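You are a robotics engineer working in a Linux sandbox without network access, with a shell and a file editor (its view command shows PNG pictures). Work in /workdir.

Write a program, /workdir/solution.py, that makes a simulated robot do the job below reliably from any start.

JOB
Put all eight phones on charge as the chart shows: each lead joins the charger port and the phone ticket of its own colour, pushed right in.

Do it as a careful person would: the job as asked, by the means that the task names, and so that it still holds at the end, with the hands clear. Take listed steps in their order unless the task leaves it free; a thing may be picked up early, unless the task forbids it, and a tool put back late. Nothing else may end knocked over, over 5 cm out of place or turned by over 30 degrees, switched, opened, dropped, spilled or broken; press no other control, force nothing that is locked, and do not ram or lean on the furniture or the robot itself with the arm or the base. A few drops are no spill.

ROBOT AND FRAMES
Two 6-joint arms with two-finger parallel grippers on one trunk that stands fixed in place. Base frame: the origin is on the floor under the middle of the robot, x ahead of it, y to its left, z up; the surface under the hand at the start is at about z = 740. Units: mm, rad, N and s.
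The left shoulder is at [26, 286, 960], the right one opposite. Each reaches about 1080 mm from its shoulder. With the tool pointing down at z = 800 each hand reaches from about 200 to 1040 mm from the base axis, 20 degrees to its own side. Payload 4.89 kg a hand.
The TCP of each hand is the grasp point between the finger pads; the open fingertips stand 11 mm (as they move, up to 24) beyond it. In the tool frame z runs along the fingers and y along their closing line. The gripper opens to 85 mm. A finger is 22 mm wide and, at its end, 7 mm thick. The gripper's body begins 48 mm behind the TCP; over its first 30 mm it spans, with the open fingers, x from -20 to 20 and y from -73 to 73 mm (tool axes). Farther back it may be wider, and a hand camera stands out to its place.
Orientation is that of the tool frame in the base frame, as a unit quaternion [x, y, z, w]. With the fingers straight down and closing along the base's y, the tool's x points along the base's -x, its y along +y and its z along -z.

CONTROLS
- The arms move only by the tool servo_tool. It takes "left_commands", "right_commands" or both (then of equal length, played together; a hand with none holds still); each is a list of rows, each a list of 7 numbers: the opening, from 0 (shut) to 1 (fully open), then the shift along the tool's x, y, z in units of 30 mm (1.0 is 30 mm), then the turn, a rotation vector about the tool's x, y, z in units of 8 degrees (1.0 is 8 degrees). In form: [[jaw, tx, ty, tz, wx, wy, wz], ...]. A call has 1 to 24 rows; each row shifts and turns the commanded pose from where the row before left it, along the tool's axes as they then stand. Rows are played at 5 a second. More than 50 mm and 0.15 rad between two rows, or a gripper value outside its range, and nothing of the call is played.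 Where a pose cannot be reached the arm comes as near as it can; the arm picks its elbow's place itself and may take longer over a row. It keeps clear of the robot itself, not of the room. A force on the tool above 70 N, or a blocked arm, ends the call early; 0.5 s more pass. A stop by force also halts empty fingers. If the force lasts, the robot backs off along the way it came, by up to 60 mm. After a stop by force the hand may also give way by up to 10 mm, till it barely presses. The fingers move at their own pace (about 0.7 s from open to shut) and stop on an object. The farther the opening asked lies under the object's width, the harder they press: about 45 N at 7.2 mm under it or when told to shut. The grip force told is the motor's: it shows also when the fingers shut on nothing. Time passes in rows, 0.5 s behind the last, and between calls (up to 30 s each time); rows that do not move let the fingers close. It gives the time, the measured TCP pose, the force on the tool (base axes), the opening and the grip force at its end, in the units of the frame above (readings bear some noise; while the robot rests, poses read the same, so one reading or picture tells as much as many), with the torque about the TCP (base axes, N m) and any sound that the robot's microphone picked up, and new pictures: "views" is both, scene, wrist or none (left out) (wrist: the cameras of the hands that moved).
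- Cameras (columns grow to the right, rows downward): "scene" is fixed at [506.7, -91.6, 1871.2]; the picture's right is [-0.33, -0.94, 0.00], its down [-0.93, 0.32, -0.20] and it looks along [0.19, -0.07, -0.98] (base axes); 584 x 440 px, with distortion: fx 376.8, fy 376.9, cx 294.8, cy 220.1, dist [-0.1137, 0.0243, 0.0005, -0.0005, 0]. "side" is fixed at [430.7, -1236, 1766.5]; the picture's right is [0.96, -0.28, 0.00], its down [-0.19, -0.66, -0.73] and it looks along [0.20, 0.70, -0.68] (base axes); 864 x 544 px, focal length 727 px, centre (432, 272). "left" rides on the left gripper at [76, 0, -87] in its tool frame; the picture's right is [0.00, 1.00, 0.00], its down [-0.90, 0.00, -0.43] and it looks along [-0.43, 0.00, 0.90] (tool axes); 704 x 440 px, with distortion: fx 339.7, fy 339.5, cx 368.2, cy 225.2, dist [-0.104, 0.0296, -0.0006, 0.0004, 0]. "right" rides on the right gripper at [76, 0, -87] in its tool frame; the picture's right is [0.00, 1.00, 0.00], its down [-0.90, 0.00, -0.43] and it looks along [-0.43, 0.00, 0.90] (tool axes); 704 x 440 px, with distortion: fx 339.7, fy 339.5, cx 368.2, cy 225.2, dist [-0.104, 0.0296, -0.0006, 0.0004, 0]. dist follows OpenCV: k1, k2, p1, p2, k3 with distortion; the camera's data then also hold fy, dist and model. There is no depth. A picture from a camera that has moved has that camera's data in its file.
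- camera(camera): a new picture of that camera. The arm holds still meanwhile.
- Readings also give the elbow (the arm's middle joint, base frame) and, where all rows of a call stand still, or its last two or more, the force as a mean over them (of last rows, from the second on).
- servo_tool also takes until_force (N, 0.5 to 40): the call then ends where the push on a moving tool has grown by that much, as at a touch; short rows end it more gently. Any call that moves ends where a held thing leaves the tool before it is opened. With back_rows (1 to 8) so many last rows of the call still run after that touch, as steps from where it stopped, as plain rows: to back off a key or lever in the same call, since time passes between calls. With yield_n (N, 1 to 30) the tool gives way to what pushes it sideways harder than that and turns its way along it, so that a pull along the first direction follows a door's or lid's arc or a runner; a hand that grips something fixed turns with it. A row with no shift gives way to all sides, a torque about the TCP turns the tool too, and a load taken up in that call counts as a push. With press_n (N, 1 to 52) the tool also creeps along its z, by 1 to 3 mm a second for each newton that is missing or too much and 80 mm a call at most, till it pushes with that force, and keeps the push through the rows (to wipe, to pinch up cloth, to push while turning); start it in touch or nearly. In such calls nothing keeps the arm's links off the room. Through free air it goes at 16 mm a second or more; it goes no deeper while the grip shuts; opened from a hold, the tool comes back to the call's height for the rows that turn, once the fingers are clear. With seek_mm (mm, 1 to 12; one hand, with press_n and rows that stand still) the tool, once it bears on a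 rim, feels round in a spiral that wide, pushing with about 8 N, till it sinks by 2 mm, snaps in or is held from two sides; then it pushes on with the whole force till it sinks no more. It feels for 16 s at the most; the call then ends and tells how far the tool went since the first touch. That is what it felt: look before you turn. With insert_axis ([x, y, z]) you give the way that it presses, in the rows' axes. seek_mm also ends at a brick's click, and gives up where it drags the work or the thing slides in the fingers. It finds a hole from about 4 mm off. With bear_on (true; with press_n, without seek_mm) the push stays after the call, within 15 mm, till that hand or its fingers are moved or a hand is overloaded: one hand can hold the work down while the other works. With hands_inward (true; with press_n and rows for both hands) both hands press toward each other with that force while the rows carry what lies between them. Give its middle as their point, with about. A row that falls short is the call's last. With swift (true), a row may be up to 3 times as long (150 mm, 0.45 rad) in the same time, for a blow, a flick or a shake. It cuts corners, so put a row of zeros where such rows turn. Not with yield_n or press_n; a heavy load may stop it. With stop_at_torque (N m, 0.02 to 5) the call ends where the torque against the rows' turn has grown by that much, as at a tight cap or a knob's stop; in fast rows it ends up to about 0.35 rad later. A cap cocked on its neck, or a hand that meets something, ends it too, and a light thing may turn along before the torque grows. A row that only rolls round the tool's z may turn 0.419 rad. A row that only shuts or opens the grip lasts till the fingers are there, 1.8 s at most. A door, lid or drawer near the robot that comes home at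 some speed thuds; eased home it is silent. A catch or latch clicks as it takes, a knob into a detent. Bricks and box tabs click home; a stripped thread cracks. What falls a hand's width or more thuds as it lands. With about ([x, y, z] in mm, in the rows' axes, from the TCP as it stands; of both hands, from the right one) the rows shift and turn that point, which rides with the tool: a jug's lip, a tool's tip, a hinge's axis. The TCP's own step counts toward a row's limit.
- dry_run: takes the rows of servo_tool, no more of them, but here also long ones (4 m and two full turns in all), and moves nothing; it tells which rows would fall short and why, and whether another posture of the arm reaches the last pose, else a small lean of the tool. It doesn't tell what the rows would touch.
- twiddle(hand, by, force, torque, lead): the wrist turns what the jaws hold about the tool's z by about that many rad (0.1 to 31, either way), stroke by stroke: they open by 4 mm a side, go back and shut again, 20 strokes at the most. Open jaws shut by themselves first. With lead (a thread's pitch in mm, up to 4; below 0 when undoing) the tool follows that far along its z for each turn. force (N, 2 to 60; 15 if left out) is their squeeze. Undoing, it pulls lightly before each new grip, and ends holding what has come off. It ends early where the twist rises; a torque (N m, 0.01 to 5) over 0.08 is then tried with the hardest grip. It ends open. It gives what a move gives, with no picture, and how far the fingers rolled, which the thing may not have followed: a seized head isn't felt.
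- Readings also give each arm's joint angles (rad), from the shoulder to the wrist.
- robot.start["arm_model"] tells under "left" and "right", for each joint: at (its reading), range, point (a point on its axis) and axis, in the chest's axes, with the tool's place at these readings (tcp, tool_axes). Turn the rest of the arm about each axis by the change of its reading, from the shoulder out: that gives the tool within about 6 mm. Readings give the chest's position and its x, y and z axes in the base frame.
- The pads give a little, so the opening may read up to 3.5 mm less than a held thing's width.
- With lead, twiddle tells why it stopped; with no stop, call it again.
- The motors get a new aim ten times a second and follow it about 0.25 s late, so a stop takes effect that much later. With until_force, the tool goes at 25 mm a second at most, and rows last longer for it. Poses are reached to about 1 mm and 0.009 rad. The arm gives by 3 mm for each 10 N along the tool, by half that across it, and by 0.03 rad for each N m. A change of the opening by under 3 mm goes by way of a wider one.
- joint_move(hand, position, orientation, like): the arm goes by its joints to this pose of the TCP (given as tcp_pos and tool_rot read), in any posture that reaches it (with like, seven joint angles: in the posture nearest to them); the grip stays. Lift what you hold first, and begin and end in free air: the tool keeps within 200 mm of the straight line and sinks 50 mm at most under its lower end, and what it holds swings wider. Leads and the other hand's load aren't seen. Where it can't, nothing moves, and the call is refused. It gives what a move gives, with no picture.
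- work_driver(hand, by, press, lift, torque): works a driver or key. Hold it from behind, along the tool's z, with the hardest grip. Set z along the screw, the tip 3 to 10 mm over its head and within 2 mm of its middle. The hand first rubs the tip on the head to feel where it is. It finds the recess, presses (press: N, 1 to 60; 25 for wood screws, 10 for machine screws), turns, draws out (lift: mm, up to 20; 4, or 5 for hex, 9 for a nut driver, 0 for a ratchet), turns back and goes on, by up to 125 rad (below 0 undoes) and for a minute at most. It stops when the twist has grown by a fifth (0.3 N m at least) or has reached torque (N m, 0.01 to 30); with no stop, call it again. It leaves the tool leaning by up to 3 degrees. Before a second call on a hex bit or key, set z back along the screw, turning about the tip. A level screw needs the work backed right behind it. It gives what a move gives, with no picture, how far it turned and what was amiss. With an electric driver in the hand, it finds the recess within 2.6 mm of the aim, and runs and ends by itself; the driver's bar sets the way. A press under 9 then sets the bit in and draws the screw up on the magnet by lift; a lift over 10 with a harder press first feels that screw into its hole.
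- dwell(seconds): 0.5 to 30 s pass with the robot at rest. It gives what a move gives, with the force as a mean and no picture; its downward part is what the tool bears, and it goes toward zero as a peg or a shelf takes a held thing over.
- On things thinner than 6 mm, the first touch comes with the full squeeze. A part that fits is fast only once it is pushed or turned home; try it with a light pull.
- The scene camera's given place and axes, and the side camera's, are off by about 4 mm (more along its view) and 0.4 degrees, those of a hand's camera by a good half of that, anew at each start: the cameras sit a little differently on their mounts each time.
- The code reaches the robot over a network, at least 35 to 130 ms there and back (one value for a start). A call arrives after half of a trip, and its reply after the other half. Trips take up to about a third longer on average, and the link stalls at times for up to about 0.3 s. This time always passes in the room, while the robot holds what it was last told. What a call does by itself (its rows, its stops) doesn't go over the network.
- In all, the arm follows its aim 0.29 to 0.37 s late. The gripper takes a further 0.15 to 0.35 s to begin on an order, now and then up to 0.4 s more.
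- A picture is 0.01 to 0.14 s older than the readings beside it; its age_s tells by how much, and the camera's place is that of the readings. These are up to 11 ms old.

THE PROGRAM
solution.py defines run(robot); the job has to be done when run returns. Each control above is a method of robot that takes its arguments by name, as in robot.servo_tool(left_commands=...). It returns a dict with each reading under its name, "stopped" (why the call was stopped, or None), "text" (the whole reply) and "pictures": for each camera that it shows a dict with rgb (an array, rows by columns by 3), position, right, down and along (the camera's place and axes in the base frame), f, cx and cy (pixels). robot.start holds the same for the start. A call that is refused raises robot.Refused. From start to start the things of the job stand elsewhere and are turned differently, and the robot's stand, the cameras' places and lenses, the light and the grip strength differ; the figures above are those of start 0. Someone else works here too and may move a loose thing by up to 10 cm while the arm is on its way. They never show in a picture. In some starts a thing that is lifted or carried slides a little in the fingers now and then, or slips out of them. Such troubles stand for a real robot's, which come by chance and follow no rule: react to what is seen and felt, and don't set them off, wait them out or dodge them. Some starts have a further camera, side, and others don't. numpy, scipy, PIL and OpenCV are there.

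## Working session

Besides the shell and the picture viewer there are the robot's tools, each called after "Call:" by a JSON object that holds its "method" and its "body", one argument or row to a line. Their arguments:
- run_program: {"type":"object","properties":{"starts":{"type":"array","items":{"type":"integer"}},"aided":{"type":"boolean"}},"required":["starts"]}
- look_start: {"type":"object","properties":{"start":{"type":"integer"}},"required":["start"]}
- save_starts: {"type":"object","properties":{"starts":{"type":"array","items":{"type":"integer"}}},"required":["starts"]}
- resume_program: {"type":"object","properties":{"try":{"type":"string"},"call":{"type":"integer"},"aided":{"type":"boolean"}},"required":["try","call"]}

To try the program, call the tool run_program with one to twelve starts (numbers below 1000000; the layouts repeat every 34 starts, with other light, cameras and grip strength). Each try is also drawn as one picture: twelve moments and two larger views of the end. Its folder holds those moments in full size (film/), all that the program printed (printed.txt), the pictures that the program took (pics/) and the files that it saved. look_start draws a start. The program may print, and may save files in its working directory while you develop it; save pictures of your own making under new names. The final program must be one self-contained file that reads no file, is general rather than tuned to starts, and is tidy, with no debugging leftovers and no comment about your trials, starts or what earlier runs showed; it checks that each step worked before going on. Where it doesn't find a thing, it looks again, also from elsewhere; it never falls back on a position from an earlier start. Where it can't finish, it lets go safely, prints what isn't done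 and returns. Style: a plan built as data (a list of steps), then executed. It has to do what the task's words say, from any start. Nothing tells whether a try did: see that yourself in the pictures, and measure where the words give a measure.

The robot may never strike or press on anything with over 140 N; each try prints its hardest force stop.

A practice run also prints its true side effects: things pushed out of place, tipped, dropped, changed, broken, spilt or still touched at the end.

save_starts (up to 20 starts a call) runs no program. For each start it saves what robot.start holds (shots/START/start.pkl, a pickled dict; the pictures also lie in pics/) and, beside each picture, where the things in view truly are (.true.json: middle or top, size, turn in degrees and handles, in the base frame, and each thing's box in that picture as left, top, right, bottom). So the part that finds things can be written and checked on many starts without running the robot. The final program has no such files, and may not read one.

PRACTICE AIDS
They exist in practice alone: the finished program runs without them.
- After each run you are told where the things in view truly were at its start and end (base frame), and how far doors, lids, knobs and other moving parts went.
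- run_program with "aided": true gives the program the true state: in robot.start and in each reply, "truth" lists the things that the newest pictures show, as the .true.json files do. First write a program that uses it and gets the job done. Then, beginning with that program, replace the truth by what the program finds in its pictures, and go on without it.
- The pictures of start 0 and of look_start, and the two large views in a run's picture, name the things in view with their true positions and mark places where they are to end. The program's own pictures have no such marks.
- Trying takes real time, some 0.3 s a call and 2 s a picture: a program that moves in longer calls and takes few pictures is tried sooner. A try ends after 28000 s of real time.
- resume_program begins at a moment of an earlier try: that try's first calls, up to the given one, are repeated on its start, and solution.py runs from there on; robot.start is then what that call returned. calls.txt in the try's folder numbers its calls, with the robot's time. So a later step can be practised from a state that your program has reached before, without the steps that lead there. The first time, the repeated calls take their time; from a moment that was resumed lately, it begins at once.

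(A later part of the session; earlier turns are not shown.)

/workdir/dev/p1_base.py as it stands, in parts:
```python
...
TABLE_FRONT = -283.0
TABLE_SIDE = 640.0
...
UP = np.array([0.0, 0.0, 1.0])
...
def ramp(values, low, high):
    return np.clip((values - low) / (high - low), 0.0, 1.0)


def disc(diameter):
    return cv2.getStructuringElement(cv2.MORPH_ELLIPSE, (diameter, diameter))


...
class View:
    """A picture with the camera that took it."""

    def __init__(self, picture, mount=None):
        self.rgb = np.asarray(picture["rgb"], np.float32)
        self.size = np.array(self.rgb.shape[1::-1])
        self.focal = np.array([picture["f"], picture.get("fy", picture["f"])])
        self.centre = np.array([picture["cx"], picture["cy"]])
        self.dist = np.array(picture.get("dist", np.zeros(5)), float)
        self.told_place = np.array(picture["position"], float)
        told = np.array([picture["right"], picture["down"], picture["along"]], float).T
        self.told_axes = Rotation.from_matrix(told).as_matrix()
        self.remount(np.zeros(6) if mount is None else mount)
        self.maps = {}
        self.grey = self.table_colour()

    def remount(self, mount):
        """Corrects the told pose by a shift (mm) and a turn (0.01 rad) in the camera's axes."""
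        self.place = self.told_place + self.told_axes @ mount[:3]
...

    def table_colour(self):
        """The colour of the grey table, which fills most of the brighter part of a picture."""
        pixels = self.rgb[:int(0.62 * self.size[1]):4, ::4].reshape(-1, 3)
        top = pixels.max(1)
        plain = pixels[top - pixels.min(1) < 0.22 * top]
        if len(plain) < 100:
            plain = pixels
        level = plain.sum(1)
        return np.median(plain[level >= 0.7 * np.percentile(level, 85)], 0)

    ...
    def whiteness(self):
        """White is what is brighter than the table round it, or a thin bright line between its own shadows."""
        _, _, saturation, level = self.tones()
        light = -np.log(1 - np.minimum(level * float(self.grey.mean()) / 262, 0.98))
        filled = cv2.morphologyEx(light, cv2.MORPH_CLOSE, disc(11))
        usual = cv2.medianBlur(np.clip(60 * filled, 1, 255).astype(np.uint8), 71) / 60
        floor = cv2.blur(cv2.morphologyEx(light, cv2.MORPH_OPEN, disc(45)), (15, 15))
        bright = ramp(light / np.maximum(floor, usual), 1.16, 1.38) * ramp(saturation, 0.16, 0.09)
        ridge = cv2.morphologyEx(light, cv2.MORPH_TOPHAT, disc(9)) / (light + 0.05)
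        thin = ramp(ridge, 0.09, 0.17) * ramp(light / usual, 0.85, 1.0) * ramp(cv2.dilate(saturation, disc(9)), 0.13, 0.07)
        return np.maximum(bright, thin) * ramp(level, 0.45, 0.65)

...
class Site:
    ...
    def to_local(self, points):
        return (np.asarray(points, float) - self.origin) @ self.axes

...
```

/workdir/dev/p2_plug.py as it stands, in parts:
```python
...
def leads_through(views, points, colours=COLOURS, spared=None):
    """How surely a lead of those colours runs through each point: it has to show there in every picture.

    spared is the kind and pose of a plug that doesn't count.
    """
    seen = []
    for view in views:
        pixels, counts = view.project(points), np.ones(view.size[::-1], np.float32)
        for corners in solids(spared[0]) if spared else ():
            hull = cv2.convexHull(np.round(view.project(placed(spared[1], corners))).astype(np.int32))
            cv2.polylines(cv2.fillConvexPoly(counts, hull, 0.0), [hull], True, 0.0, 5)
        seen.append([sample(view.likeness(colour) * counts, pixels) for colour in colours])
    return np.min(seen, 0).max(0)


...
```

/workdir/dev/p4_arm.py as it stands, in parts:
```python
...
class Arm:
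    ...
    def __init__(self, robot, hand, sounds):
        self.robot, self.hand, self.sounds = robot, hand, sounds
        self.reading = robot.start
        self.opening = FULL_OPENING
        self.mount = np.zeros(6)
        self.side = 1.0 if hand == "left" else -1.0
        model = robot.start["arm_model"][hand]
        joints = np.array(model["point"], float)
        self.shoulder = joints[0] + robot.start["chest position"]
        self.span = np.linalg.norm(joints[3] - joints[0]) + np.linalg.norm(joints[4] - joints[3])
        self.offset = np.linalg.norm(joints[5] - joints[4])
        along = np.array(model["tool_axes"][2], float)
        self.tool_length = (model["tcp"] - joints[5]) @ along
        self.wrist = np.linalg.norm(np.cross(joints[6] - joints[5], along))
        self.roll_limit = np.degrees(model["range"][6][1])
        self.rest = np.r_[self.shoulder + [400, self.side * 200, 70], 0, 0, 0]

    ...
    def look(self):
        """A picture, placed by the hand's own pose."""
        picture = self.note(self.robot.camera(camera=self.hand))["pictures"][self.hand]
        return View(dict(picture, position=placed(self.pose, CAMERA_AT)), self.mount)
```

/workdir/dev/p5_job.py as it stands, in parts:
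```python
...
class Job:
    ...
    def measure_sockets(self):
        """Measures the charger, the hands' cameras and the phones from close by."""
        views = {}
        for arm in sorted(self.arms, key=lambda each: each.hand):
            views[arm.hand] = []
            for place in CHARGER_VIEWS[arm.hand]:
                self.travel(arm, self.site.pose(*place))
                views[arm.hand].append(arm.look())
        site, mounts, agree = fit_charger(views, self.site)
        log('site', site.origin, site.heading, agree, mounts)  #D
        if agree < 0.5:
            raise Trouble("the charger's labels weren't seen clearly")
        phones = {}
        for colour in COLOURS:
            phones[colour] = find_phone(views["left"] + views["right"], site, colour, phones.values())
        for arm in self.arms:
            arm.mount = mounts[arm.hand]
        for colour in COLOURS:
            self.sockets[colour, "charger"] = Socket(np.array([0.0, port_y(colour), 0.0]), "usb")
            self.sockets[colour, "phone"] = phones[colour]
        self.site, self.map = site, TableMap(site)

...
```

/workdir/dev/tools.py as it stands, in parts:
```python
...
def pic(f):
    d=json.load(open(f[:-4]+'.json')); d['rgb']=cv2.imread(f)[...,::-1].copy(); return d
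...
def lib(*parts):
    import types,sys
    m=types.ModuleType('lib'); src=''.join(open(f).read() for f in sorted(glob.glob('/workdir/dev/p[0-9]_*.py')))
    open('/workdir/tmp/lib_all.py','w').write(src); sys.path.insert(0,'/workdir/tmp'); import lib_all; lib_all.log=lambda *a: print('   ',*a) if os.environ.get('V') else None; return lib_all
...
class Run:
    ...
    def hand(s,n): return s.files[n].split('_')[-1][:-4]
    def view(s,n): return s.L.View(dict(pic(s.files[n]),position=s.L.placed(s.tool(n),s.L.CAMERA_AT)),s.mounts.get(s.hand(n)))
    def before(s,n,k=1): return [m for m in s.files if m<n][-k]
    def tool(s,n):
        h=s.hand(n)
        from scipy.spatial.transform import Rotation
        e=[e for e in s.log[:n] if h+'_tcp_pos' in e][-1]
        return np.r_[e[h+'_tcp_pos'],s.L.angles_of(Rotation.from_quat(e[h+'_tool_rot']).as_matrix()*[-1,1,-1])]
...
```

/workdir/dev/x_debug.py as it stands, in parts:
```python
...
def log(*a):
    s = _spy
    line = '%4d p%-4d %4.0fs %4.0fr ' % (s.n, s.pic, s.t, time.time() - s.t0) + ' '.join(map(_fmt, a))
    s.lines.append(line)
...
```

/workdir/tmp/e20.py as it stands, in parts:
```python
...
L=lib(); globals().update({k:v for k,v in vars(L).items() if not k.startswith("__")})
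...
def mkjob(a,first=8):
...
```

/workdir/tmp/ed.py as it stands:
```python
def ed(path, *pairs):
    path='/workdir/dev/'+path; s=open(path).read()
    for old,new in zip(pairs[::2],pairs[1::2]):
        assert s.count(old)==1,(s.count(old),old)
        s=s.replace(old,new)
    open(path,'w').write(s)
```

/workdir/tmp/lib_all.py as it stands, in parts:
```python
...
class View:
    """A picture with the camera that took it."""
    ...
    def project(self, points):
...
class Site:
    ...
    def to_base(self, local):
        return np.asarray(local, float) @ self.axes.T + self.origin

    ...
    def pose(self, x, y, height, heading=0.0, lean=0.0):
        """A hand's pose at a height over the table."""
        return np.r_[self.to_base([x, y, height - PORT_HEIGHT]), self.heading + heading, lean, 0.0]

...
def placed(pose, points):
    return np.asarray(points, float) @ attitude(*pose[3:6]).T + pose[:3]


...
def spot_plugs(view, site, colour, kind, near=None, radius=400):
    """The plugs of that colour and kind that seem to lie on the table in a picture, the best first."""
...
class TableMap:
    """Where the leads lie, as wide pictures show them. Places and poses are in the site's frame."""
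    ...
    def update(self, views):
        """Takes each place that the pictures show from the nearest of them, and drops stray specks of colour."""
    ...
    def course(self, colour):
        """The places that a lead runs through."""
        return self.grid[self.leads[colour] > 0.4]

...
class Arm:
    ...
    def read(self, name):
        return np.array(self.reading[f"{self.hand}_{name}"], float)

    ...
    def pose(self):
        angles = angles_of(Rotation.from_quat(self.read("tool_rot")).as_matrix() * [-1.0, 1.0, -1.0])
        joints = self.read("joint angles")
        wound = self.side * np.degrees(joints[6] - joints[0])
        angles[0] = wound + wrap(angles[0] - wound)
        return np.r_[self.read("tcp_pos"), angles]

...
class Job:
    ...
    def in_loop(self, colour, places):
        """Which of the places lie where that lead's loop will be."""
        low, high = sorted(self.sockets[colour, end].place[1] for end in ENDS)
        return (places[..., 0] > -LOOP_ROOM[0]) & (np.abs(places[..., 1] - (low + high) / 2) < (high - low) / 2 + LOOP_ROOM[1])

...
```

```bash
cd /workdir && cat tmp/e20.py tmp/e35.py tmp/e34.py tmp/v.py
```

```text
import sys,time; sys.path.insert(0,'/workdir/dev')
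from tools import *
L=lib(); globals().update({k:v for k,v in vars(L).items() if not k.startswith("__")})
class Rb: pass
def mkjob(a,first=8):
    R=Run(a.replace('/','_start'),L); ns=sorted(R.files)[first:first+6]; views=[R.view(n) for n in ns]
    rb=Rb(); rb.start=pickle.load(open(f'shots/{int(a.split("/")[1])%34}/start.pkl','rb'))
    J=Job(rb); J.site=R.site; J.map=TableMap(R.site)
    PY=dict(orange=269,red=194,yellow=119,blue=31,green=-44,pink=-119,purple=-194,white=-269)
    for c in COLOURS:
        J.sockets[c,'charger']=Socket(np.array([0.,port_y(c),0]),'usb'); J.sockets[c,'phone']=Socket(np.array([80.,PY[c],SOCKET_HEIGHT[KIND[c]]]),KIND[c])
    it=iter(views+views[:2]); J.look_from=lambda *p: next(it)
    return J,R
BGR=dict(red=(0,0,255),orange=(0,140,255),yellow=(0,230,230),green=(0,190,0),blue=(255,80,0),purple=(200,0,150),pink=(200,160,255),white=(255,255,255))
def drawmap(J):
    im=np.full(J.map.grid.shape[:2]+(3,),70,np.uint8)
    for c in COLOURS: im[J.map.leads[c]>0.4]=np.array(BGR[c])*0.45+40
    for c in COLOURS:
        p=((J.map.course(c)[:,:2]-J.map.grid[0,0,:2])/2).round().astype(int); im[p[:,0],p[:,1]]=BGR[c]
    return im
def px(J,p): q=(np.asarray(p)[...,:2]-J.map.grid[0,0,:2])/2; return np.round(q[...,::-1]).astype(np.int32)
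if __name__=='__main__':
  ims=[]
  for a in sys.argv[1:]:
    J,R=mkjob(a)
    t=time.time(); J.survey_leads(); t1=time.time(); o=J.order(list(COLOURS)); t2=time.time()
    print(a,' '.join(c+'*'*s for c,s in o),'%.1f %.1f'%(t1-t,t2-t1))
    print('   blockers',{c:sorted(J.blockers(c)) for c in COLOURS if J.blockers(c)})
    print('   sighted',{c[:3]:(round(float(s.score),2),int(s.pose[5])) for (c,_),s in J.sighted.items()})
    im=drawmap(J)
    for c,s in o:
        if s and (c,'charger') in J.sighted:
            plug=J.sighted[c,'charger'].pose; arm=J.arm_to_take(plug,J.sockets[c,'charger'])
            ld=Load(arm,hold_at(0),c,'charger',plug); J.where=lambda l:np.r_[0,0,400,arm.unwound(plug)[3]]
            t=time.time(); x,y,h=J.clear_strip(ld); print('   strip',c,arm.hand,x,y,h,'%.1f'%(time.time()-t))
            cv2.polylines(im,[px(J,[x,y]+LAID*[1,J.sides[c]]@attitude(h)[:2,:2].T)],False,BGR[c],3); cv2.circle(im,tuple(px(J,[x,y])),5,(0,0,0),-1)
    im=im[::-1,::-1].copy(); cv2.putText(im,a,(4,16),0,.6,(0,255,255),2); ims.append(im)
  while len(ims)%2: ims.append(ims[0]*0)
  cv2.imwrite('tmp/a.png',np.vstack([np.hstack(ims[i:i+2]) for i in range(0,len(ims),2)]))
import glob,re,numpy as np,collections,pickle
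KIND=dict(red='round',orange='flat',yellow='flat',green='round',blue='flat',purple='round',pink='flat',white='flat')
rows=[]
for d in sorted(glob.glob('runs/017_*')+glob.glob('runs/020_*')+glob.glob('runs/023_*')):
    Ls=open(d+'/log.txt').read().split('\n'); log=pickle.load(open(d+'/log.pkl','rb')); cur=None
    for l in Ls:
        w=l.split()
        if len(w)<5 or not w[0].isdigit(): continue
        V=lambda:[np.array(x.split(),float) for x in re.findall(r'\[([-\d\. ]+)\]',l)]
        if w[4]=='==': step=w[5:]; cur=None
        if w[4]=='hold': cur=dict(d=d[5:],c=step[1],kind='usb' if step[-1]!='phone' else KIND[step[1]],seen=V()[1],lean=V()[2][1],ag=float(w[-1]),ent=[],push=[]); rows.append(cur)
        if cur and w[4]=='enter': cur['ent'].append((V()[0][0],V()[1][0],w[-1]=='True',bool(log[int(w[0])-1].get('heard'))))
        if cur and w[4]=='push': cur['push'].append((float(w[5]),'snap' in l))
pickle.dump(rows,open('tmp/e35.pkl','wb'))
for k in('usb','flat','round'):
    R=[r for r in rows if r['kind']==k and r['ent']]
    ok=lambda r: r['ent'][-1][3] or any(p[1] for p in r['push'])
    print(k,len(R),'first try',sum(len(r['ent'])==1 and ok(r) for r in R),'snap in enter',sum(r['ent'][-1][3] for r in R),'2nd push',sum(len(r['push'])>1 and ok(r) for r in R))
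    G=[r for r in R if ok(r) and not r['ent'][-1][3]]
    for st in(False,True):
        a=np.array([r['ent'][-1][0] for r in G if r['ent'][-1][2]==st]); 
        if len(a): print('  entered stopped',st,len(a),np.percentile(a,[0,5,50,95,100]).round(1))
    a=np.array([(r['seen'][0],r['push'][-1][0]) for r in G if r['ag']>.45]); print('  seen x',np.percentile(a[:,0],[0,5,50,95,100]),'corr with gap',np.corrcoef(a.T)[0,1].round(2),'gap',np.percentile(a[:,1],[0,5,50,95,100]).round(1))
    for r in R:
        if len(r['ent'])>1 or not ok(r) or len(r['push'])>1: print('    ',r['d'].replace('_start','/'),r['c'][:3],r['seen'][[0,2]],int(r['lean']),r['ag'],' '.join('%.1f%s'%(e[0],'S' if e[3] else '!' if e[2] else '(%.0f)'%-e[1]) for e in r['ent']),'|',' '.join('%.1f%s'%(p[0],'S'*p[1]) for p in r['push']))
import pickle,cv2,numpy as np
out=pickle.load(open('tmp/e33.pkl','rb')); ims=[]
for d,c,s,pl,h,im,again in out:
    im=im if s>=0 else im[:,::-1]
    t=cv2.cvtColor((255*im).astype(np.uint8),cv2.COLOR_GRAY2BGR); t=cv2.resize(t,(130,130),interpolation=cv2.INTER_AREA); t=cv2.add(t,t)
    cv2.line(t,(65,0),(65,129),(90,60,0)); t[:,0]=t[0]=120
    cv2.putText(t,f'{d[:3]}/{d[9:]} {c[:3]}{"*"*again}',(2,115),0,.36,(0,255,255),1); cv2.putText(t,f's{s:+.0f} h{h[3]:.0f}>{pl[2]:.0f} r{h[5]:.0f}',(2,127),0,.33,(0,255,0),1); ims.append(t)
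while len(ims)%12: ims.append(ims[0]*0)
cv2.imwrite('tmp/a.png',np.vstack([np.hstack(ims[i:i+12]) for i in range(0,len(ims),12)]))
import sys; sys.path.insert(0,'/workdir/dev')
from tools import *
# v.py cols scale run:n,n,n ...   [crop x0,y0,x1,y1 through env C]
L=lib(); c=int(sys.argv[1]); s=float(sys.argv[2]); ims=[]
for a in sys.argv[3:]:
    r,ns=a.split(':'); r=r.replace('/','_start'); R=Run(r,L)
    for n in ns.split(','):
        n=int(n); n=min(R.files,key=lambda m:abs(m-n)+.1*(m>n)); im=cv2.resize(cv2.imread(R.files[n]),(704,440))
        if os.environ.get('C'): x0,y0,x1,y1=map(int,os.environ['C'].split(',')); im=im[y0:y1,x0:x1]
        im=cv2.resize(im,None,fx=s,fy=s,interpolation=cv2.INTER_CUBIC if s>1 else cv2.INTER_AREA); cv2.putText(im,f'{r[4:]}:{n}',(4,16),0,.55,(0,255,255),2); ims.append(im)
while len(ims)%c: ims.append(ims[0]*0)
cv2.imwrite('/workdir/tmp/a.png',np.vstack([np.hstack(ims[i:i+c]) for i in range(0,len(ims),c)]))
```

```bash
cd /workdir && W=170 python tmp/tr.py 023/115 023/130 | cut -c1-170 | head -220
```

```text
##### runs/023_start115
ok: p0:loca p0:meas p18:surv p30:set_-ora-cha p34:surv p56:set_-pur-cha p60:surv p82:set_-yel-cha p86:surv p108:pin-cha p127:pin-pho
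p148 == plug_in green charger
p156 sight right [2 -439 4 -73 0 0] 0.96 -> [1 -440 4 -73 0 0] 1.00
p156 grip right [-4 -423 24 -73 0 0] 23.50 16.14
p156 TROUBLE something is in the fingers' way
ok: p156:surv
p171 == plug_in red charger
p175 sight right [20 299 4 57 0 0] 0.95 -> [20 300 4 58 0 0] 0.98
p175 grip right [9 286 24 58 0 0] 23.50 5.84
p175 width 16.10 
p175 taken 16.10 [0 0 0] [10 284 24 58 0 0]
p181 place [-195 -90 90] 62.94
p181 TROUBLE the yellow lead lies where its loop will be
ok: p181:surv
p199 == plug_in yellow charger
p203 sight right [-227 8 4 -70 0 2] 0.85 -> [-229 9 4 -70 0 0] 0.50
p203 rival [-226 10 3 -66 0 0] 0.45
p209 sight right [-226 9 4 -69 -1 0] 0.86 -> [-228 9 4 -70 0 0] 0.57
p209 rival [-229 9 3 -73 0 0] 0.55
p209 grip right [-234 26 24 -70 0 0] 21.00 417.23
p209 TROUBLE other leads crowd the plug
ok: p209:surv p221:gre-cha p238:gre-pho p259:blu-cha p285:blu-pho
p305 == plug_in white charger
p313 sight right [-241 -456 4 -57 0 0] 0.93 -> [-241 -456 4 -57 -6 1] 0.78
p313 rival [-239 -455 3 -53 0 0] 0.53
p313 grip right [-251 -441 24 -57 0 0] 21.00 380.08
p313 TROUBLE other leads crowd the plug
ok: p313:surv p325:pur-cha p348:pur-pho
p368 == plug_in red charger
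p376 sight right [-187 -92 4 57 0 1] 0.96 -> [-187 -91 4 56 0 0] 0.99
p376 grip right [-197 -106 24 56 0 0] 26.00 0.00
p376 width 16.10 
p376 taken 16.10 [0 0 3] [-196 -103 23 56 0 0]
p382 place [-235 570 105] 16.63
p382 TROUBLE the yellow lead lies where its loop will be
p382 == survey_leads
p396 HEARD thud
p396 TROUBLE the right hand was stopped in row 8 (right hand): the held thing left the tool; the commanded pose is now the measured one
p396 == survey_leads
p396 HEARD thud, thud
p409 == plug_in yellow charger
p413 sight right [-227 15 4 -64 0 2] 0.86 -> [-228 15 4 -66 0 0] 0.79
p413 rival [-225 16 3 -61 0 0] 0.57
p413 grip right [-235 31 24 -66 0 0] 21.00 682.19
p413 TROUBLE other leads crowd the plug
ok: p413:surv p425:free-yel p431:surv
p454 == plug_in white charger
p458 sight right [-242 -456 4 -58 0 -1] 0.90 -> [-242 -456 4 -57 0 0] 0.75
p458 rival [-229 -449 5 -62 0 -40] 0.71
p458 grip right [-252 -440 24 -57 0 0] 21.00 429.79
p458 TROUBLE other leads crowd the plug
ok: p458:surv p470:yel-cha p487:yel-pho p509:ora-cha
p534 == plug_in orange phone
p545 sight left [-220 -47 3 -104 0 1] 0.89 -> [-220 -45 6 -100 1 46] 0.52
p545 grip left [-225 -24 28 -100 1 20] 17.00 167.56
p545 TROUBLE other leads crowd the plug
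ok: p545:surv
p558 == land_again orange
p558 width 16.00 
p558 HEARD pop
p566 landing [-156 -73] 10.96 side -1.00 aside -9.00
p569 hold [1 0 0] [0 5 0] 0.77
      push -0.77S
ok: p573:ora-pho
p595 == plug_in red charger
p623 TROUBLE the plug wasn't found
ok: p623:insp p635:surv
p647 == plug_in white charger
p651 sight right [-242 -456 4 -59 0 -2] 0.89 -> [-243 -457 4 -59 0 0] 0.72
p651 rival [-229 -450 3 -63 0 0] 0.75
p651 grip right [-252 -442 24 -59 0 0] 21.00 370.29
p651 TROUBLE other leads crowd the plug
ok: p651:surv
p663 == free_lead red
p670 TROUBLE the cable can't be pinched
ok: p670:surv p683:free-whi p689:surv p711:whi-cha
p730 == plug_in white phone
p740 sight right [-11 13 3 7 0 0] 0.47 -> None 0.00
p744 sight right [-229 -88 3 132 0 0] 0.46 -> [-227 -85 7 126 3 93] 0.82
p744 grip left [-230 -81 25 118 3 1] 19.82 0.00
p744 width 7.20 
p744 taken 7.20 [-1 0 0] [-230 -82 24 117 3 0]
p755 meet [2 0 0 0 0 0] True
p755 width 
p762 hold [-1 0 0] [0 -2 0] 0.47
      push 3.24 1.71
p766 TROUBLE the plug didn't click
ok: p766:surv
p783 == press_home white phone
p783 width 0.30 
p783 TROUBLE the plug has left its socket
ok: p783:surv p800:whi-pho
p827 == plug_in red charger
p855 TROUBLE the plug wasn't found
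ok: p855:surv
p867 == free_lead red
p874 TROUBLE the cable can't be pinched
ok: p874:surv
p887 == plug_in red charger
p911 TROUBLE the plug wasn't found
ok: p911:surv
p923 == free_lead red
p930 TROUBLE the cable can't be pinched
ok: p930:surv p945:park
##### runs/023_start130
ok: p0:loca
p0 == measure_sockets
p18 TROUBLE the pink phone wasn't found
ok: p18:loca p26:meas p44:surv p57:set_-ora-cha p62:surv p85:red-cha
p126 == plug_in red phone
p136 sight right [-195 -5 4 -106 0 -3] 0.85 -> [-195 -5 4 -103 -24 0] 0.74
p136 grip right [-192 7 29 -103 -6 0] 19.00 10.36
p136 width 12.40 
p136 taken 12.40 [0 -1 0] [-190 8 31 -103 -6 0]
p136 TROUBLE the fingers shut to 12 mm
ok: p136:surv
p154 == land_again red
p154 width 16.10 
p154 HEARD pop
p163 landing [-156 343] 51.05 side -1.00 aside 0.00
p166 hold [1 0 -2] [0 0 0] 0.81
      push 0.73S
p171 == plug_in red phone
p181 sight right [-217 306 4 100 0 -3] 0.88 -> [-217 307 4 98 0 0] 0.86
p181 grip right [-213 286 26 98 12 0] 14.00 166.96
p181 TROUBLE other leads crowd the plug
ok: p181:insp p193:surv
p206 == land_again red
p206 width 16.00 
p206 HEARD pop
p215 landing [-174 10] 92.41 side -1.00 aside 0.00
p218 hold [0 0 -2] [0 0 0] 0.80
      push -0.73S
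ok: p222:red-pho
p244 == plug_in yellow charger
p252 sight right [-135 -83 4 -116 0 0] 0.91 -> [-135 -83 4 -120 0 0] 0.81
p252 rival [-133 -85 3 -115 0 0] 0.44
p252 grip right [-127 -67 24 -120 0 0] 26.00 0.00
p252 width 16.10 
p252 taken 16.10 [0 0 2] [-127 -67 24 -120 0 0]
p258 place [-235 -470 -105] 39.59
p258 TROUBLE the white lead lies where its loop will be
ok: p258:insp p276:surv
p289 == plug_in green charger
p294 sight right [-70 -367 4 -114 0 0] 0.96 -> [-70 -368 4 -114 0 0] 0.95
p294 grip right [-64 -352 24 -114 0 0] 23.50 35.26
p294 width 15.80 
p294 taken 15.80 [0 0 1] [-66 -350 24 -114 0 0]
p300 place [25 -510 15] 54.11
p300 TROUBLE the white lead lies where its loop will be
ok: p300:surv p319:blu-cha p337:blu-pho
p357 == plug_in orange charger
p365 sight right [28 -437 4 -8 0 0] 0.93 -> [27 -437 4 -8 -9 -2] 0.85
p365 rival [28 -440 3 -10 0 0] 0.39
p365 grip right [10 -434 24 -8 0 -1] 26.00 0.00
p365 width 16.00 
p365 taken 16.00 [0 0 0] [9 -436 25 -8 0 -1]
p365 place [45 -390 30] 16.86
p383 sight right [47 -399 4 -10 0 0] 0.97 -> [47 -399 4 -11 -10 -3] 0.86
p383 grip right [31 -395 25 -10 0 -1] 26.00 0.00
p383 width 16.20 
p383 taken 16.20 [0 0 0] [28 -392 25 -10 0 -1]
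p383 place [45 -390 30] 16.97
p399 sight right [48 -400 4 -7 0 0] 0.98 -> [48 -400 4 -7 0 0] 0.91
p399 grip right [31 -398 24 -7 0 0] 26.00 0.00
p399 width 16.60 
p399 taken 16.60 [0 0 0] [30 -395 25 -7 0 0]
p405 place [45 -390 30] 16.45
p405 TROUBLE the white lead lies where its loop will be
ok: p405:surv
p424 == plug_in orange charger
p429 sight right [50 -396 4 -7 0 0] 0.96 -> [49 -397 4 -7 -11 -2] 0.88
p429 grip right [32 -394 25 -7 0 -1] 26.00 0.00
p429 width 15.70 
p429 taken 15.70 [0 0 0] [32 -395 26 -7 0 -1]
p429 place [-235 570 105] 17.00
p446 sight left [-227 573 4 72 -1 0] 0.92 -> [-228 572 4 70 -11 2] 0.88
p446 grip left [-234 556 25 70 0 1] 26.00 0.00
p446 width 16.20 
p446 taken 16.20 [1 0 1] [-234 554 24 70 0 0]
p446 place [-235 570 105] 13.14
p462 sight left [-230 571 4 81 0 0] 0.91 -> [-231 570 4 79 -11 -1] 0.87
p462 grip left [-234 553 25 80 0 0] 26.00 0.00
p462 width 16.30 
p462 taken 16.30 [0 0 0] [-233 553 28 79 0 -1]
p462 place [-235 570 105] 12.66
p478 sight left [-231 571 4 87 0 0] 0.90 -> [-232 570 4 85 -10 2] 0.88
p478 grip left [-232 553 25 85 0 1] 26.00 0.00
p478 width 16.30 
p478 taken 16.30 [0 0 0] [-232 553 25 85 0 1]
p478 place [-235 570 105] 12.40
p478 TROUBLE no arm gets the plug to its socket
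ok: p478:surv
p501 == plug_in yellow charger
p505 sight right [-226 -467 4 -63 -1 3] 0.89 -> [-226 -467 4 -65 -9 2] 0.81
p505 rival [-228 -469 3 -68 0 0] 0.40
p505 grip right [-233 -451 24 -65 0 1] 26.00 0.00
p505 width 15.90 
p505 taken 15.90 [0 -1 0] [-233 -452 24 -65 0 1]
p511 place [25 -370 0] 7.55
p511 TROUBLE the white lead lies where its loop will be
ok: p511:surv p530:whi-cha p553:whi-pho p577:pin-cha p605:pin-pho p626:pur-cha p649:pur-pho p671:gre-cha p698:gre-pho
p719 == plug_in orange charger
p727 sight right [-230 573 4 81 0 -2] 0.97 -> [-230 572 4 81 -7 0] 0.87
p727 grip left [-233 554 24 81 0 0] 26.00 0.00
p727 width 16.00 
p727 taken 16.00 [-1 0 2] [-231 556 24 81 0 0]
p727 place [-235 570 105] 12.59
p744 sight left [-230 573 4 81 0 0] 0.92 -> [-231 572 4 78 -15 3] 0.87
p744 grip left [-234 555 26 78 0 1] 26.00 0.00
p744 width 15.90 
p744 taken 15.90 [0 0 0] [-233 557 28 78 0 2]
p744 place [-235 570 105] 12.75
p760 sight left [-230 573 4 82 0 0] 0.90 -> [-231 571 4 81 -12 -2] 0.88
p760 grip left [-233 554 25 81 0 -1] 26.00 0.00
p760 width 15.80 
p760 taken 15.80 [0 0 0] [-236 556 26 81 0 -1]
p760 place [-235 570 105] 12.60
p776 sight left [-230 573 4 84 0 0] 0.88 -> [-231 571 4 82 -17 5] 0.84
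```

```bash
cd /workdir && cat runs/020_*/log.txt runs/023_*/log.txt | grep TROUBLE | sed 's/.*TROUBLE //' | sed 's/[0-9.]\+ mm//' | cut -c1-70 | sort | uniq -c | sort -rn; for d in runs/020_* runs/023_*; do grep -A3 "TROUBLE the .* lead lies" $d/log.txt | grep -E "TROUBLE|order" | sed -E 's/ +[0-9]+s +[0-9]+r//; s/order .*\{\} //' | cut -c1-150 | sed "s|^|${d:5} |"; done
```

```text
     18 other leads crowd the plug
     11 the plug wasn't found
      7 the white lead lies where its loop will be
      5 something is in the fingers' way
      4 the fingers shut to 
      4 no arm gets the plug to its socket
      3 the right hand was stopped in row 8 (right hand): the held thing left 
      3 the plug slid in the fingers
      3 the plug didn't go in
      3 the cable can't be pinched
      2 the yellow lead lies where its loop will be
      2 the right hand was stopped in row 9 (right hand): the held thing left 
      2 the plug has left its socket
      2 the plug didn't click
      1 the purple lead lies where its loop will be
      1 the pink phone wasn't found
      1 the other hand missed the plug
      1 the orange lead lies where its loop will be
      1 the fingers shut on nothing
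020_start69  358 p352 TROUBLE the orange lead lies where its loop will be
020_start69  371 p371 order (np.float64(20.0), (('orange', False), ('red', False)))  {'red<ora'} []
020_start75  231 p225 TROUBLE the white lead lies where its loop will be
020_start75  243 p243 order (np.float64(35.0), (('pink', False), ('blue', False), ('white', False), ('purple', False), ('green', False)))  {'purple<whi'} []
020_start76  199 p193 TROUBLE the purple lead lies where its loop will be
020_start76  212 p212 order (np.float64(49.42349593970284), (('pink', False), ('green', False), ('white', False), ('purple', False), ('yellow', False), ('blue', F
020_start91  160 p154 TROUBLE the white lead lies where its loop will be
020_start91  173 p173 order (np.float64(15.096871462437894), (('blue', False), ('red', False), ('orange', False), ('white', False), ('pink', False), ('purple', Fa
023_start114  203 p197 TROUBLE the white lead lies where its loop will be
023_start114  216 p216 order (np.float64(156.64640261171945), (('white', False), ('pink', False), ('purple', False), ('green', False), ('blue', False), ('orange', 
023_start115  187 p181 TROUBLE the yellow lead lies where its loop will be
023_start115  199 p199 order (np.float64(145.0899762853165), (('yellow', False), ('blue', False), ('orange', False), ('green', False), ('white', False), ('purple',
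023_start115  388 p382 TROUBLE the yellow lead lies where its loop will be
023_start115  397 p396 TROUBLE the right hand was stopped in row 8 (right hand): the held thing left the tool; the commanded pose is now the measured one
023_start130  264 p258 TROUBLE the white lead lies where its loop will be
023_start130  306 p300 TROUBLE the white lead lies where its loop will be
023_start130  319 p319 order (np.float64(123.29010699923717), (('blue', False), ('orange', False), ('yellow', False), ('white', False), ('pink', False), ('purple',
023_start130  411 p405 TROUBLE the white lead lies where its loop will be
023_start130  424 p424 order (np.float64(156.19514759462953), (('orange', False), ('yellow', False), ('white', False), ('pink', False), ('purple', False), ('green'
023_start130  517 p511 TROUBLE the white lead lies where its loop will be
023_start130  530 p530 order (np.float64(72.04862813557665), (('white', False), ('pink', False), ('purple', False), ('green', False), ('orange', False), ('yellow',
```

```bash
cd /workdir && cat > tmp/e36.py <<'EOF'
import sys; sys.path.insert(0,'/workdir/tmp')
from e20 import *
cases=[]
for d in sorted(glob.glob('runs/020_*')+glob.glob('runs/023_*')):
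    Ls=open(d+'/log.txt').read().split('\n')
    for l in Ls:
        w=l.split()
        if len(w)>6 and w[4]=='==': col=w[6]
        if 'TROUBLE' in l and 'lies where' in l: cases.append((d[5:].replace('_start','/'),int(w[1][1:]),col,w[6]))
ims=[]
for a,n,col,blk in cases:
    J,R=mkjob(a); v=R.view(n)
    if hasattr(L.View,'facing_table'): v=L.View(dict(pic(R.files[n]),position=L.placed(R.tool(n),L.CAMERA_AT)),R.mounts[R.hand(n)],R.site)
    J.map.update([v]); c=J.map.course(blk); z=J.in_loop(col,c)
    im=v.rgb[...,::-1].astype(np.uint8).copy()
    for p,i in zip(v.project(R.site.to_base(c)),z): cv2.circle(im,tuple(np.round(p).astype(int)),0,(0,0,255) if i else (0,255,0),-1)
    cv2.putText(im,f'{a}:{n} {col}<{blk} {z.sum()}',(4,16),0,.6,(0,255,255),2); ims.append(im[:280,60:660])
while len(ims)%3: ims.append(ims[0]*0)
cv2.imwrite('tmp/a.png',np.vstack([np.hstack(ims[i:i+3]) for i in range(0,len(ims),3)]))
EOF
python tmp/e36.py
```

```text
(no output)
```

View /workdir/tmp/a.png

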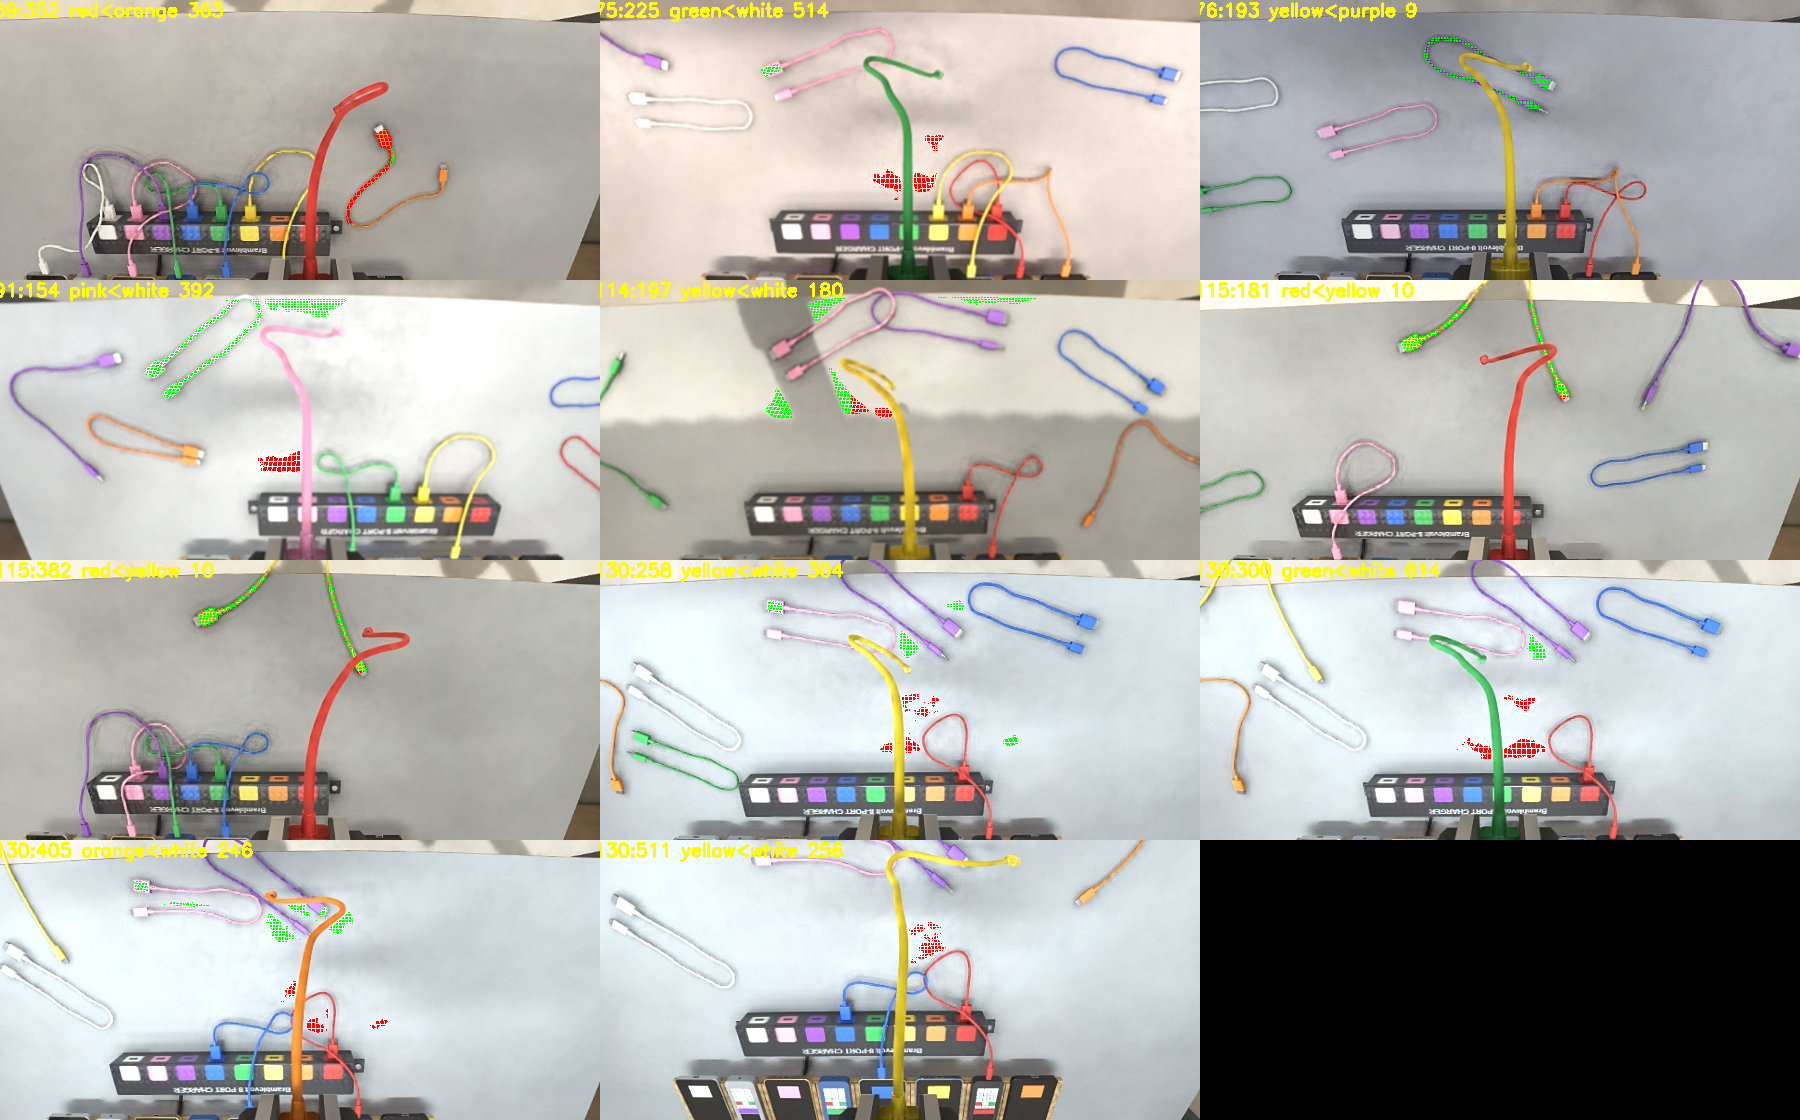

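```bash
cd /workdir && cat > tmp/p1.py <<'EOF'
from ed import ed
ed('p1_base.py',
'''    """A picture with the camera that took it."""

    def __init__(self, picture, mount=None):''',
'''    """A picture with the camera that took it, and the site if that has been measured."""

    def __init__(self, picture, mount=None, site=None):''',
'''        self.maps = {}
        self.grey = self.table_colour()
''',
'''        self.maps = {}
        self.on_table = self.table_mask(site) if site else np.ones(self.rgb.shape[:2], np.float32)
        self.plug_span = int(np.clip(26 * self.focal[0] / (self.place[2] - site.table), 15, 45)) if site else 45
        self.grey = self.table_colour()
''',
'''    def table_colour(self):
        """The colour of the grey table, which fills most of the brighter part of a picture."""
        pixels = self.rgb[:int(0.62 * self.size[1]):4, ::4].reshape(-1, 3)
        top = pixels.max(1)
        plain = pixels[top - pixels.min(1) < 0.22 * top]
        if len(plain) < 100:
            plain = pixels
''',
'''    def table_mask(self, site):
        """1 for the pixels that look toward the table, and 0 for those that look past its front or its sides."""
        columns, rows = np.meshgrid(*(np.arange(1.5, count, 4) for count in self.size))
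        lens = np.r_[np.c_[np.diag(self.focal), self.centre], [UP]]
        rays = cv2.undistortPoints(np.dstack([columns, rows]).reshape(-1, 1, 2), lens, self.dist)[:, 0]
        rays = np.c_[rays, np.ones(len(rays))] @ self.axes.T
        x, y, _ = site.to_local(self.place + rays * (site.table - self.place[2]) / np.minimum(rays[:, 2:], -1e-3)).T
        inside = ramp(np.minimum(x - TABLE_FRONT, TABLE_SIDE - np.abs(y)), -4, 4)
        return cv2.resize(inside.reshape(rows.shape).astype(np.float32), self.rgb.shape[1::-1])

    def table_colour(self):
        """The colour of the grey table, which fills most of the brighter part of a picture."""
        part = np.s_[:int(0.62 * self.size[1]):4, ::4]
        pixels = self.rgb[part].reshape(-1, 3)
        top = pixels.max(1)
        plain = pixels[(top - pixels.min(1) < 0.22 * top) & (self.on_table[part].ravel() > 0.99)]
        if len(plain) < 100:
            plain = pixels
''',
'''        """White is what is brighter than the table round it, or a thin bright line between its own shadows."""''',
'''        """White is a spot, no wider than a plug, that is brighter than the table, or a thin line between its own shadows."""''',
'''disc(45)), (15, 15))''','''disc(self.plug_span)), (self.plug_span // 3,) * 2)''',
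'''        return np.maximum(bright, thin) * ramp(level, 0.45, 0.65)''','''        return np.maximum(bright, thin) * ramp(level, 0.45, 0.65) * self.on_table''')
ed('p2_plug.py','''view.project(points), np.ones(view.size[::-1], np.float32)''','''view.project(points), view.on_table.copy()''')
ed('p4_arm.py','''        self.mount = np.zeros(6)
''','''        self.mount = self.site = None   # how the camera sits and where the table is, once they are measured
''','''self.mount)''','''self.mount, self.site)''')
ed('p5_job.py','''            arm.mount = mounts[arm.hand]
''','''            arm.mount, arm.site = mounts[arm.hand], site
''')
EOF
cd tmp && python p1.py && cd .. && sed -i 's/,s.mounts.get(s.hand(n)))$/,s.mounts.get(s.hand(n)),*([s.site] if hasattr(s.L.View,"table_mask") else []))/' dev/tools.py && grep -n "def view" dev/tools.py && sed -i '/facing_table/d' tmp/e36.py && sed -i "s|    cv2.putText(im,f'{a}|    im[(v.on_table>.2)\&(v.on_table<.8)]=(255,0,255)\n    cv2.putText(im,f'{a}|; s|im\[:280,60:660\]|im[:260]|" tmp/e36.py && python tmp/e36.py && python -c "
import cv2; a=cv2.imread('tmp/a.png'); cv2.imwrite('tmp/a.png',cv2.resize(a,None,fx=.85,fy=.85,interpolation=cv2.INTER_AREA))"
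```

```text
29:    def view(s,n): return s.L.View(dict(pic(s.files[n]),position=s.L.placed(s.tool(n),s.L.CAMERA_AT)),s.mounts.get(s.hand(n)),*([s.site] if hasattr(s.L.View,"table_mask") else []))
```

View /workdir/tmp/a.png

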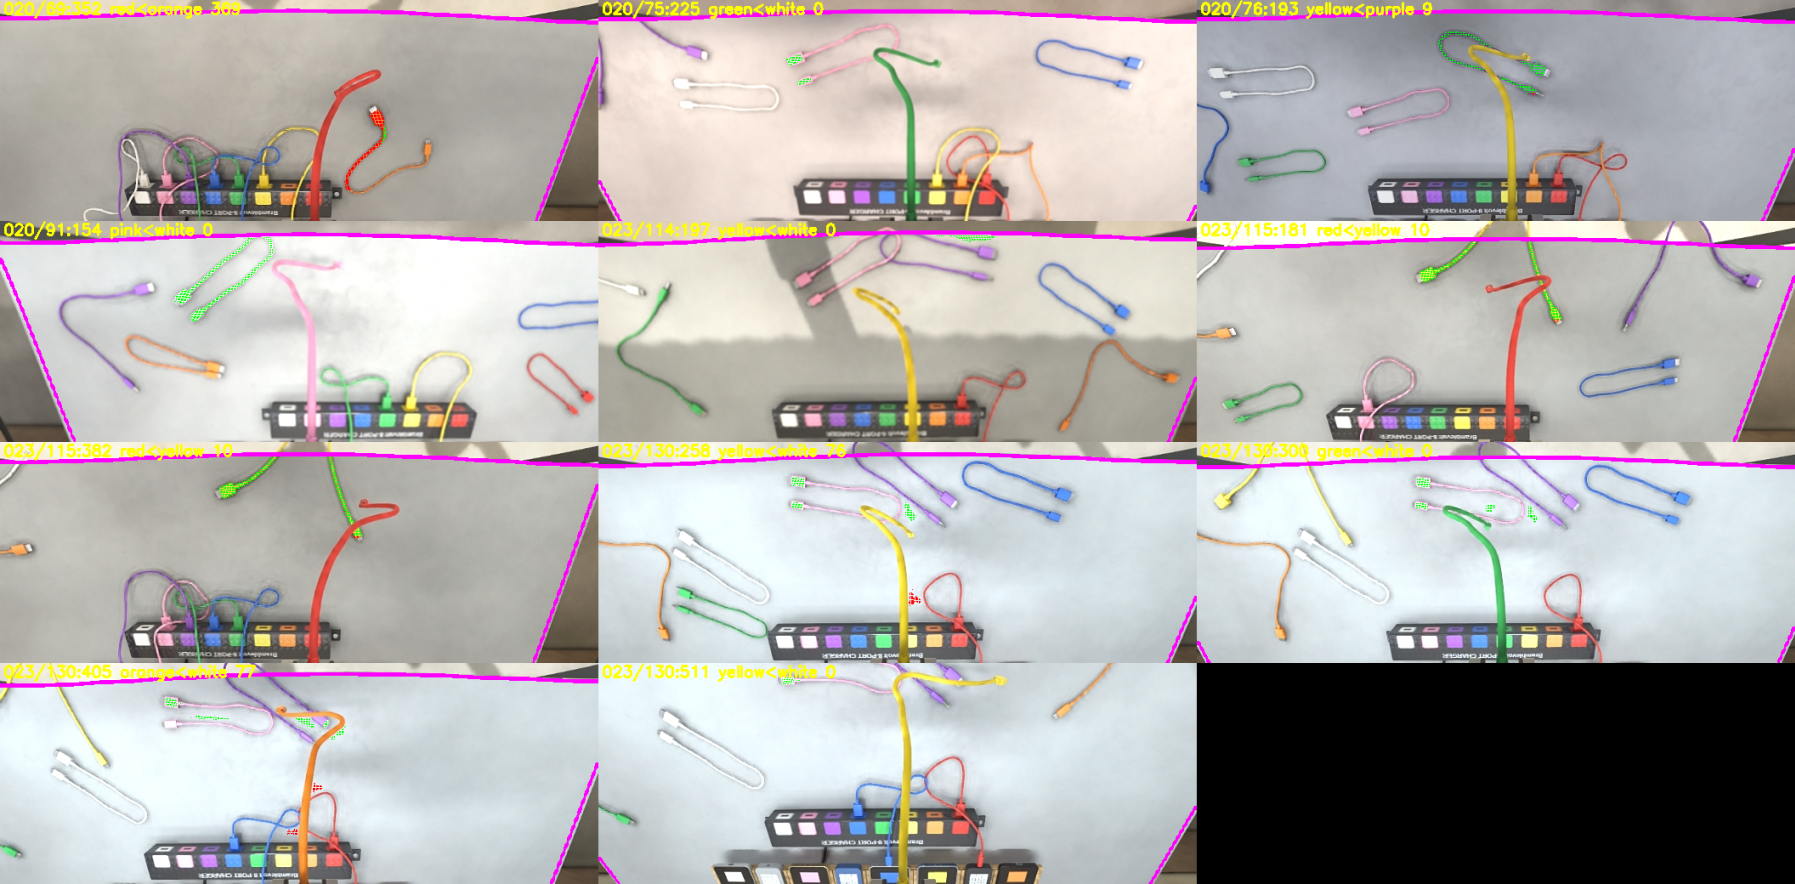

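```bash
cd /workdir && cat > tmp/e37.py <<'EOF'
import sys,types; sys.path.insert(0,'/workdir/dev')
from tools import *
def load(d):
    m=types.ModuleType('m'); exec(''.join(open(f).read() for f in sorted(glob.glob(d+'/p[0-9]_*.py'))),m.__dict__); m.log=lambda *a:None; return m
old,new=load('old/dev_v6'),load('dev')
part=int(sys.argv[1])
for d in sorted(glob.glob('runs/020_*')+glob.glob('runs/023_*'))[part::2]:
    out=[]
    for L in(old,new):
        R=Run(d,L); n=[int(l.split()[0]) for l in R.lines if ' survey ' in l][0]
        ns=[m for m in sorted(R.files) if m<=n][-6:]; vs=[R.view(m) for m in ns]
        M=L.TableMap(R.site); M.update(vs); res={}
        for c in ('white','pink','yellow'):
            course=M.course(c); mid=R.site.to_base(course.mean(0) if len(course) else np.zeros(3)); f=[]
            for v in sorted(vs,key=lambda v:np.linalg.norm(v.place-mid)):
                if all(s.score<.8 for s in f): f+=L.spot_plugs(v,R.site,c,'usb')
            s=max(f,key=lambda s:s.score) if f else None
            res[c]=(len(course),round(float(s.score),2) if s else 0,R.site.to_local(s.pose[:3])[:2].round().astype(int).tolist() if s else None)
        out.append(res)
    print(d[5:],' | '.join(f'{c} {out[0][c][:2]}>{out[1][c][:2]}'+('' if out[0][c][2] and out[1][c][2] and np.abs(np.subtract(out[0][c][2],out[1][c][2])).max()<5 else f' MOVED {out[0][c][2]} {out[1][c][2]}') for c in res),flush=True)
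EOF
(python tmp/e37.py 0 > tmp/o0.txt & python tmp/e37.py 1 > tmp/o1.txt; wait); cat tmp/o0.txt tmp/o1.txt
```

```text
020_start101 white (536, 0.73)>(536, 0.72) | pink (728, 0.91)>(726, 0.91) | yellow (734, 0.95)>(741, 0.94)
020_start72 white (534, 0.76)>(534, 0.76) | pink (700, 0.93)>(700, 0.93) | yellow (782, 0.94)>(782, 0.94)
020_start75 white (511, 0.68)>(510, 0.69) | pink (630, 0.95)>(625, 0.95) | yellow (662, 0.92)>(646, 0.93)
020_start78 white (458, 0.76)>(457, 0.75) | pink (601, 0.93)>(613, 0.92) | yellow (695, 0.96)>(704, 0.96)
020_start87 white (581, 0.8)>(581, 0.8) | pink (709, 0.81)>(708, 0.8) | yellow (678, 0.87)>(686, 0.9)
020_start90 white (514, 0.78)>(514, 0.77) | pink (669, 0.96)>(668, 0.96) | yellow (730, 0.93)>(733, 0.93)
023_start113 white (545, 0.83)>(545, 0.83) | pink (640, 0.8)>(641, 0.8) | yellow (677, 0.87)>(684, 0.89)
023_start115 white (328, 0.92)>(328, 0.92) | pink (640, 0.86)>(635, 0.86) | yellow (712, 0.93)>(718, 0.93)
023_start119 white (516, 0.86)>(516, 0.86) | pink (709, 0.96)>(714, 0.96) | yellow (686, 0.91)>(693, 0.92)
023_start128 white (517, 0.87)>(517, 0.87) | pink (686, 0.93)>(684, 0.93) | yellow (685, 0.95)>(694, 0.94)
023_start131 white (483, 0.82)>(483, 0.82) | pink (665, 0.89)>(668, 0.9) | yellow (779, 0.95)>(779, 0.95)
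023_start73 white (526, 0.76)>(526, 0.73) | pink (697, 0.89)>(725, 0.86) | yellow (668, 0.92)>(671, 0.84)
020_start69 white (499, 0.84)>(498, 0.84) | pink (682, 0.78)>(671, 0.73) | yellow (686, 0.88)>(684, 0.81)
020_start73 white (510, 0.75)>(509, 0.74) | pink (712, 0.89)>(730, 0.89) | yellow (661, 0.83)>(661, 0.83)
020_start76 white (496, 0.87)>(496, 0.86) | pink (647, 0.91)>(665, 0.91) | yellow (727, 0.93)>(733, 0.95)
020_start86 white (495, 0.81)>(495, 0.81) | pink (629, 0.8)>(629, 0.82) | yellow (702, 0.9)>(702, 0.91)
020_start88 white (496, 0.79)>(496, 0.8) | pink (645, 0.95)>(655, 0.95) | yellow (613, 0.93)>(611, 0.92)
020_start91 white (523, 0.76)>(523, 0.76) | pink (477, 0.83)>(488, 0.81) | yellow (685, 0.91)>(688, 0.82) MOVED [-108, -115] [-77, -96]
023_start114 white (968, 0.72)>(639, 0.64) | pink (366, 0.88)>(440, 0.85) | yellow (660, 0.94)>(678, 0.94)
023_start116 white (406, 0.89)>(406, 0.88) | pink (639, 0.94)>(639, 0.91) | yellow (708, 0.94)>(721, 0.94)
023_start126 white (462, 0.79)>(462, 0.79) | pink (660, 0.85)>(651, 0.83) | yellow (773, 0.95)>(779, 0.96)
023_start130 white (402, 0.7)>(401, 0.7) | pink (465, 0.73)>(505, 0.73) MOVED [-249, -115] [-214, -122] | yellow (613, 0.91)>(639, 0.89)
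023_start134 white (566, 0.87)>(566, 0.87) | pink (420, 0.94)>(441, 0.91) | yellow (684, 0.94)>(680, 0.83)
023_start78 white (460, 0.74)>(460, 0.74) | pink (590, 0.93)>(616, 0.92) | yellow (692, 0.96)>(702, 0.94)
```

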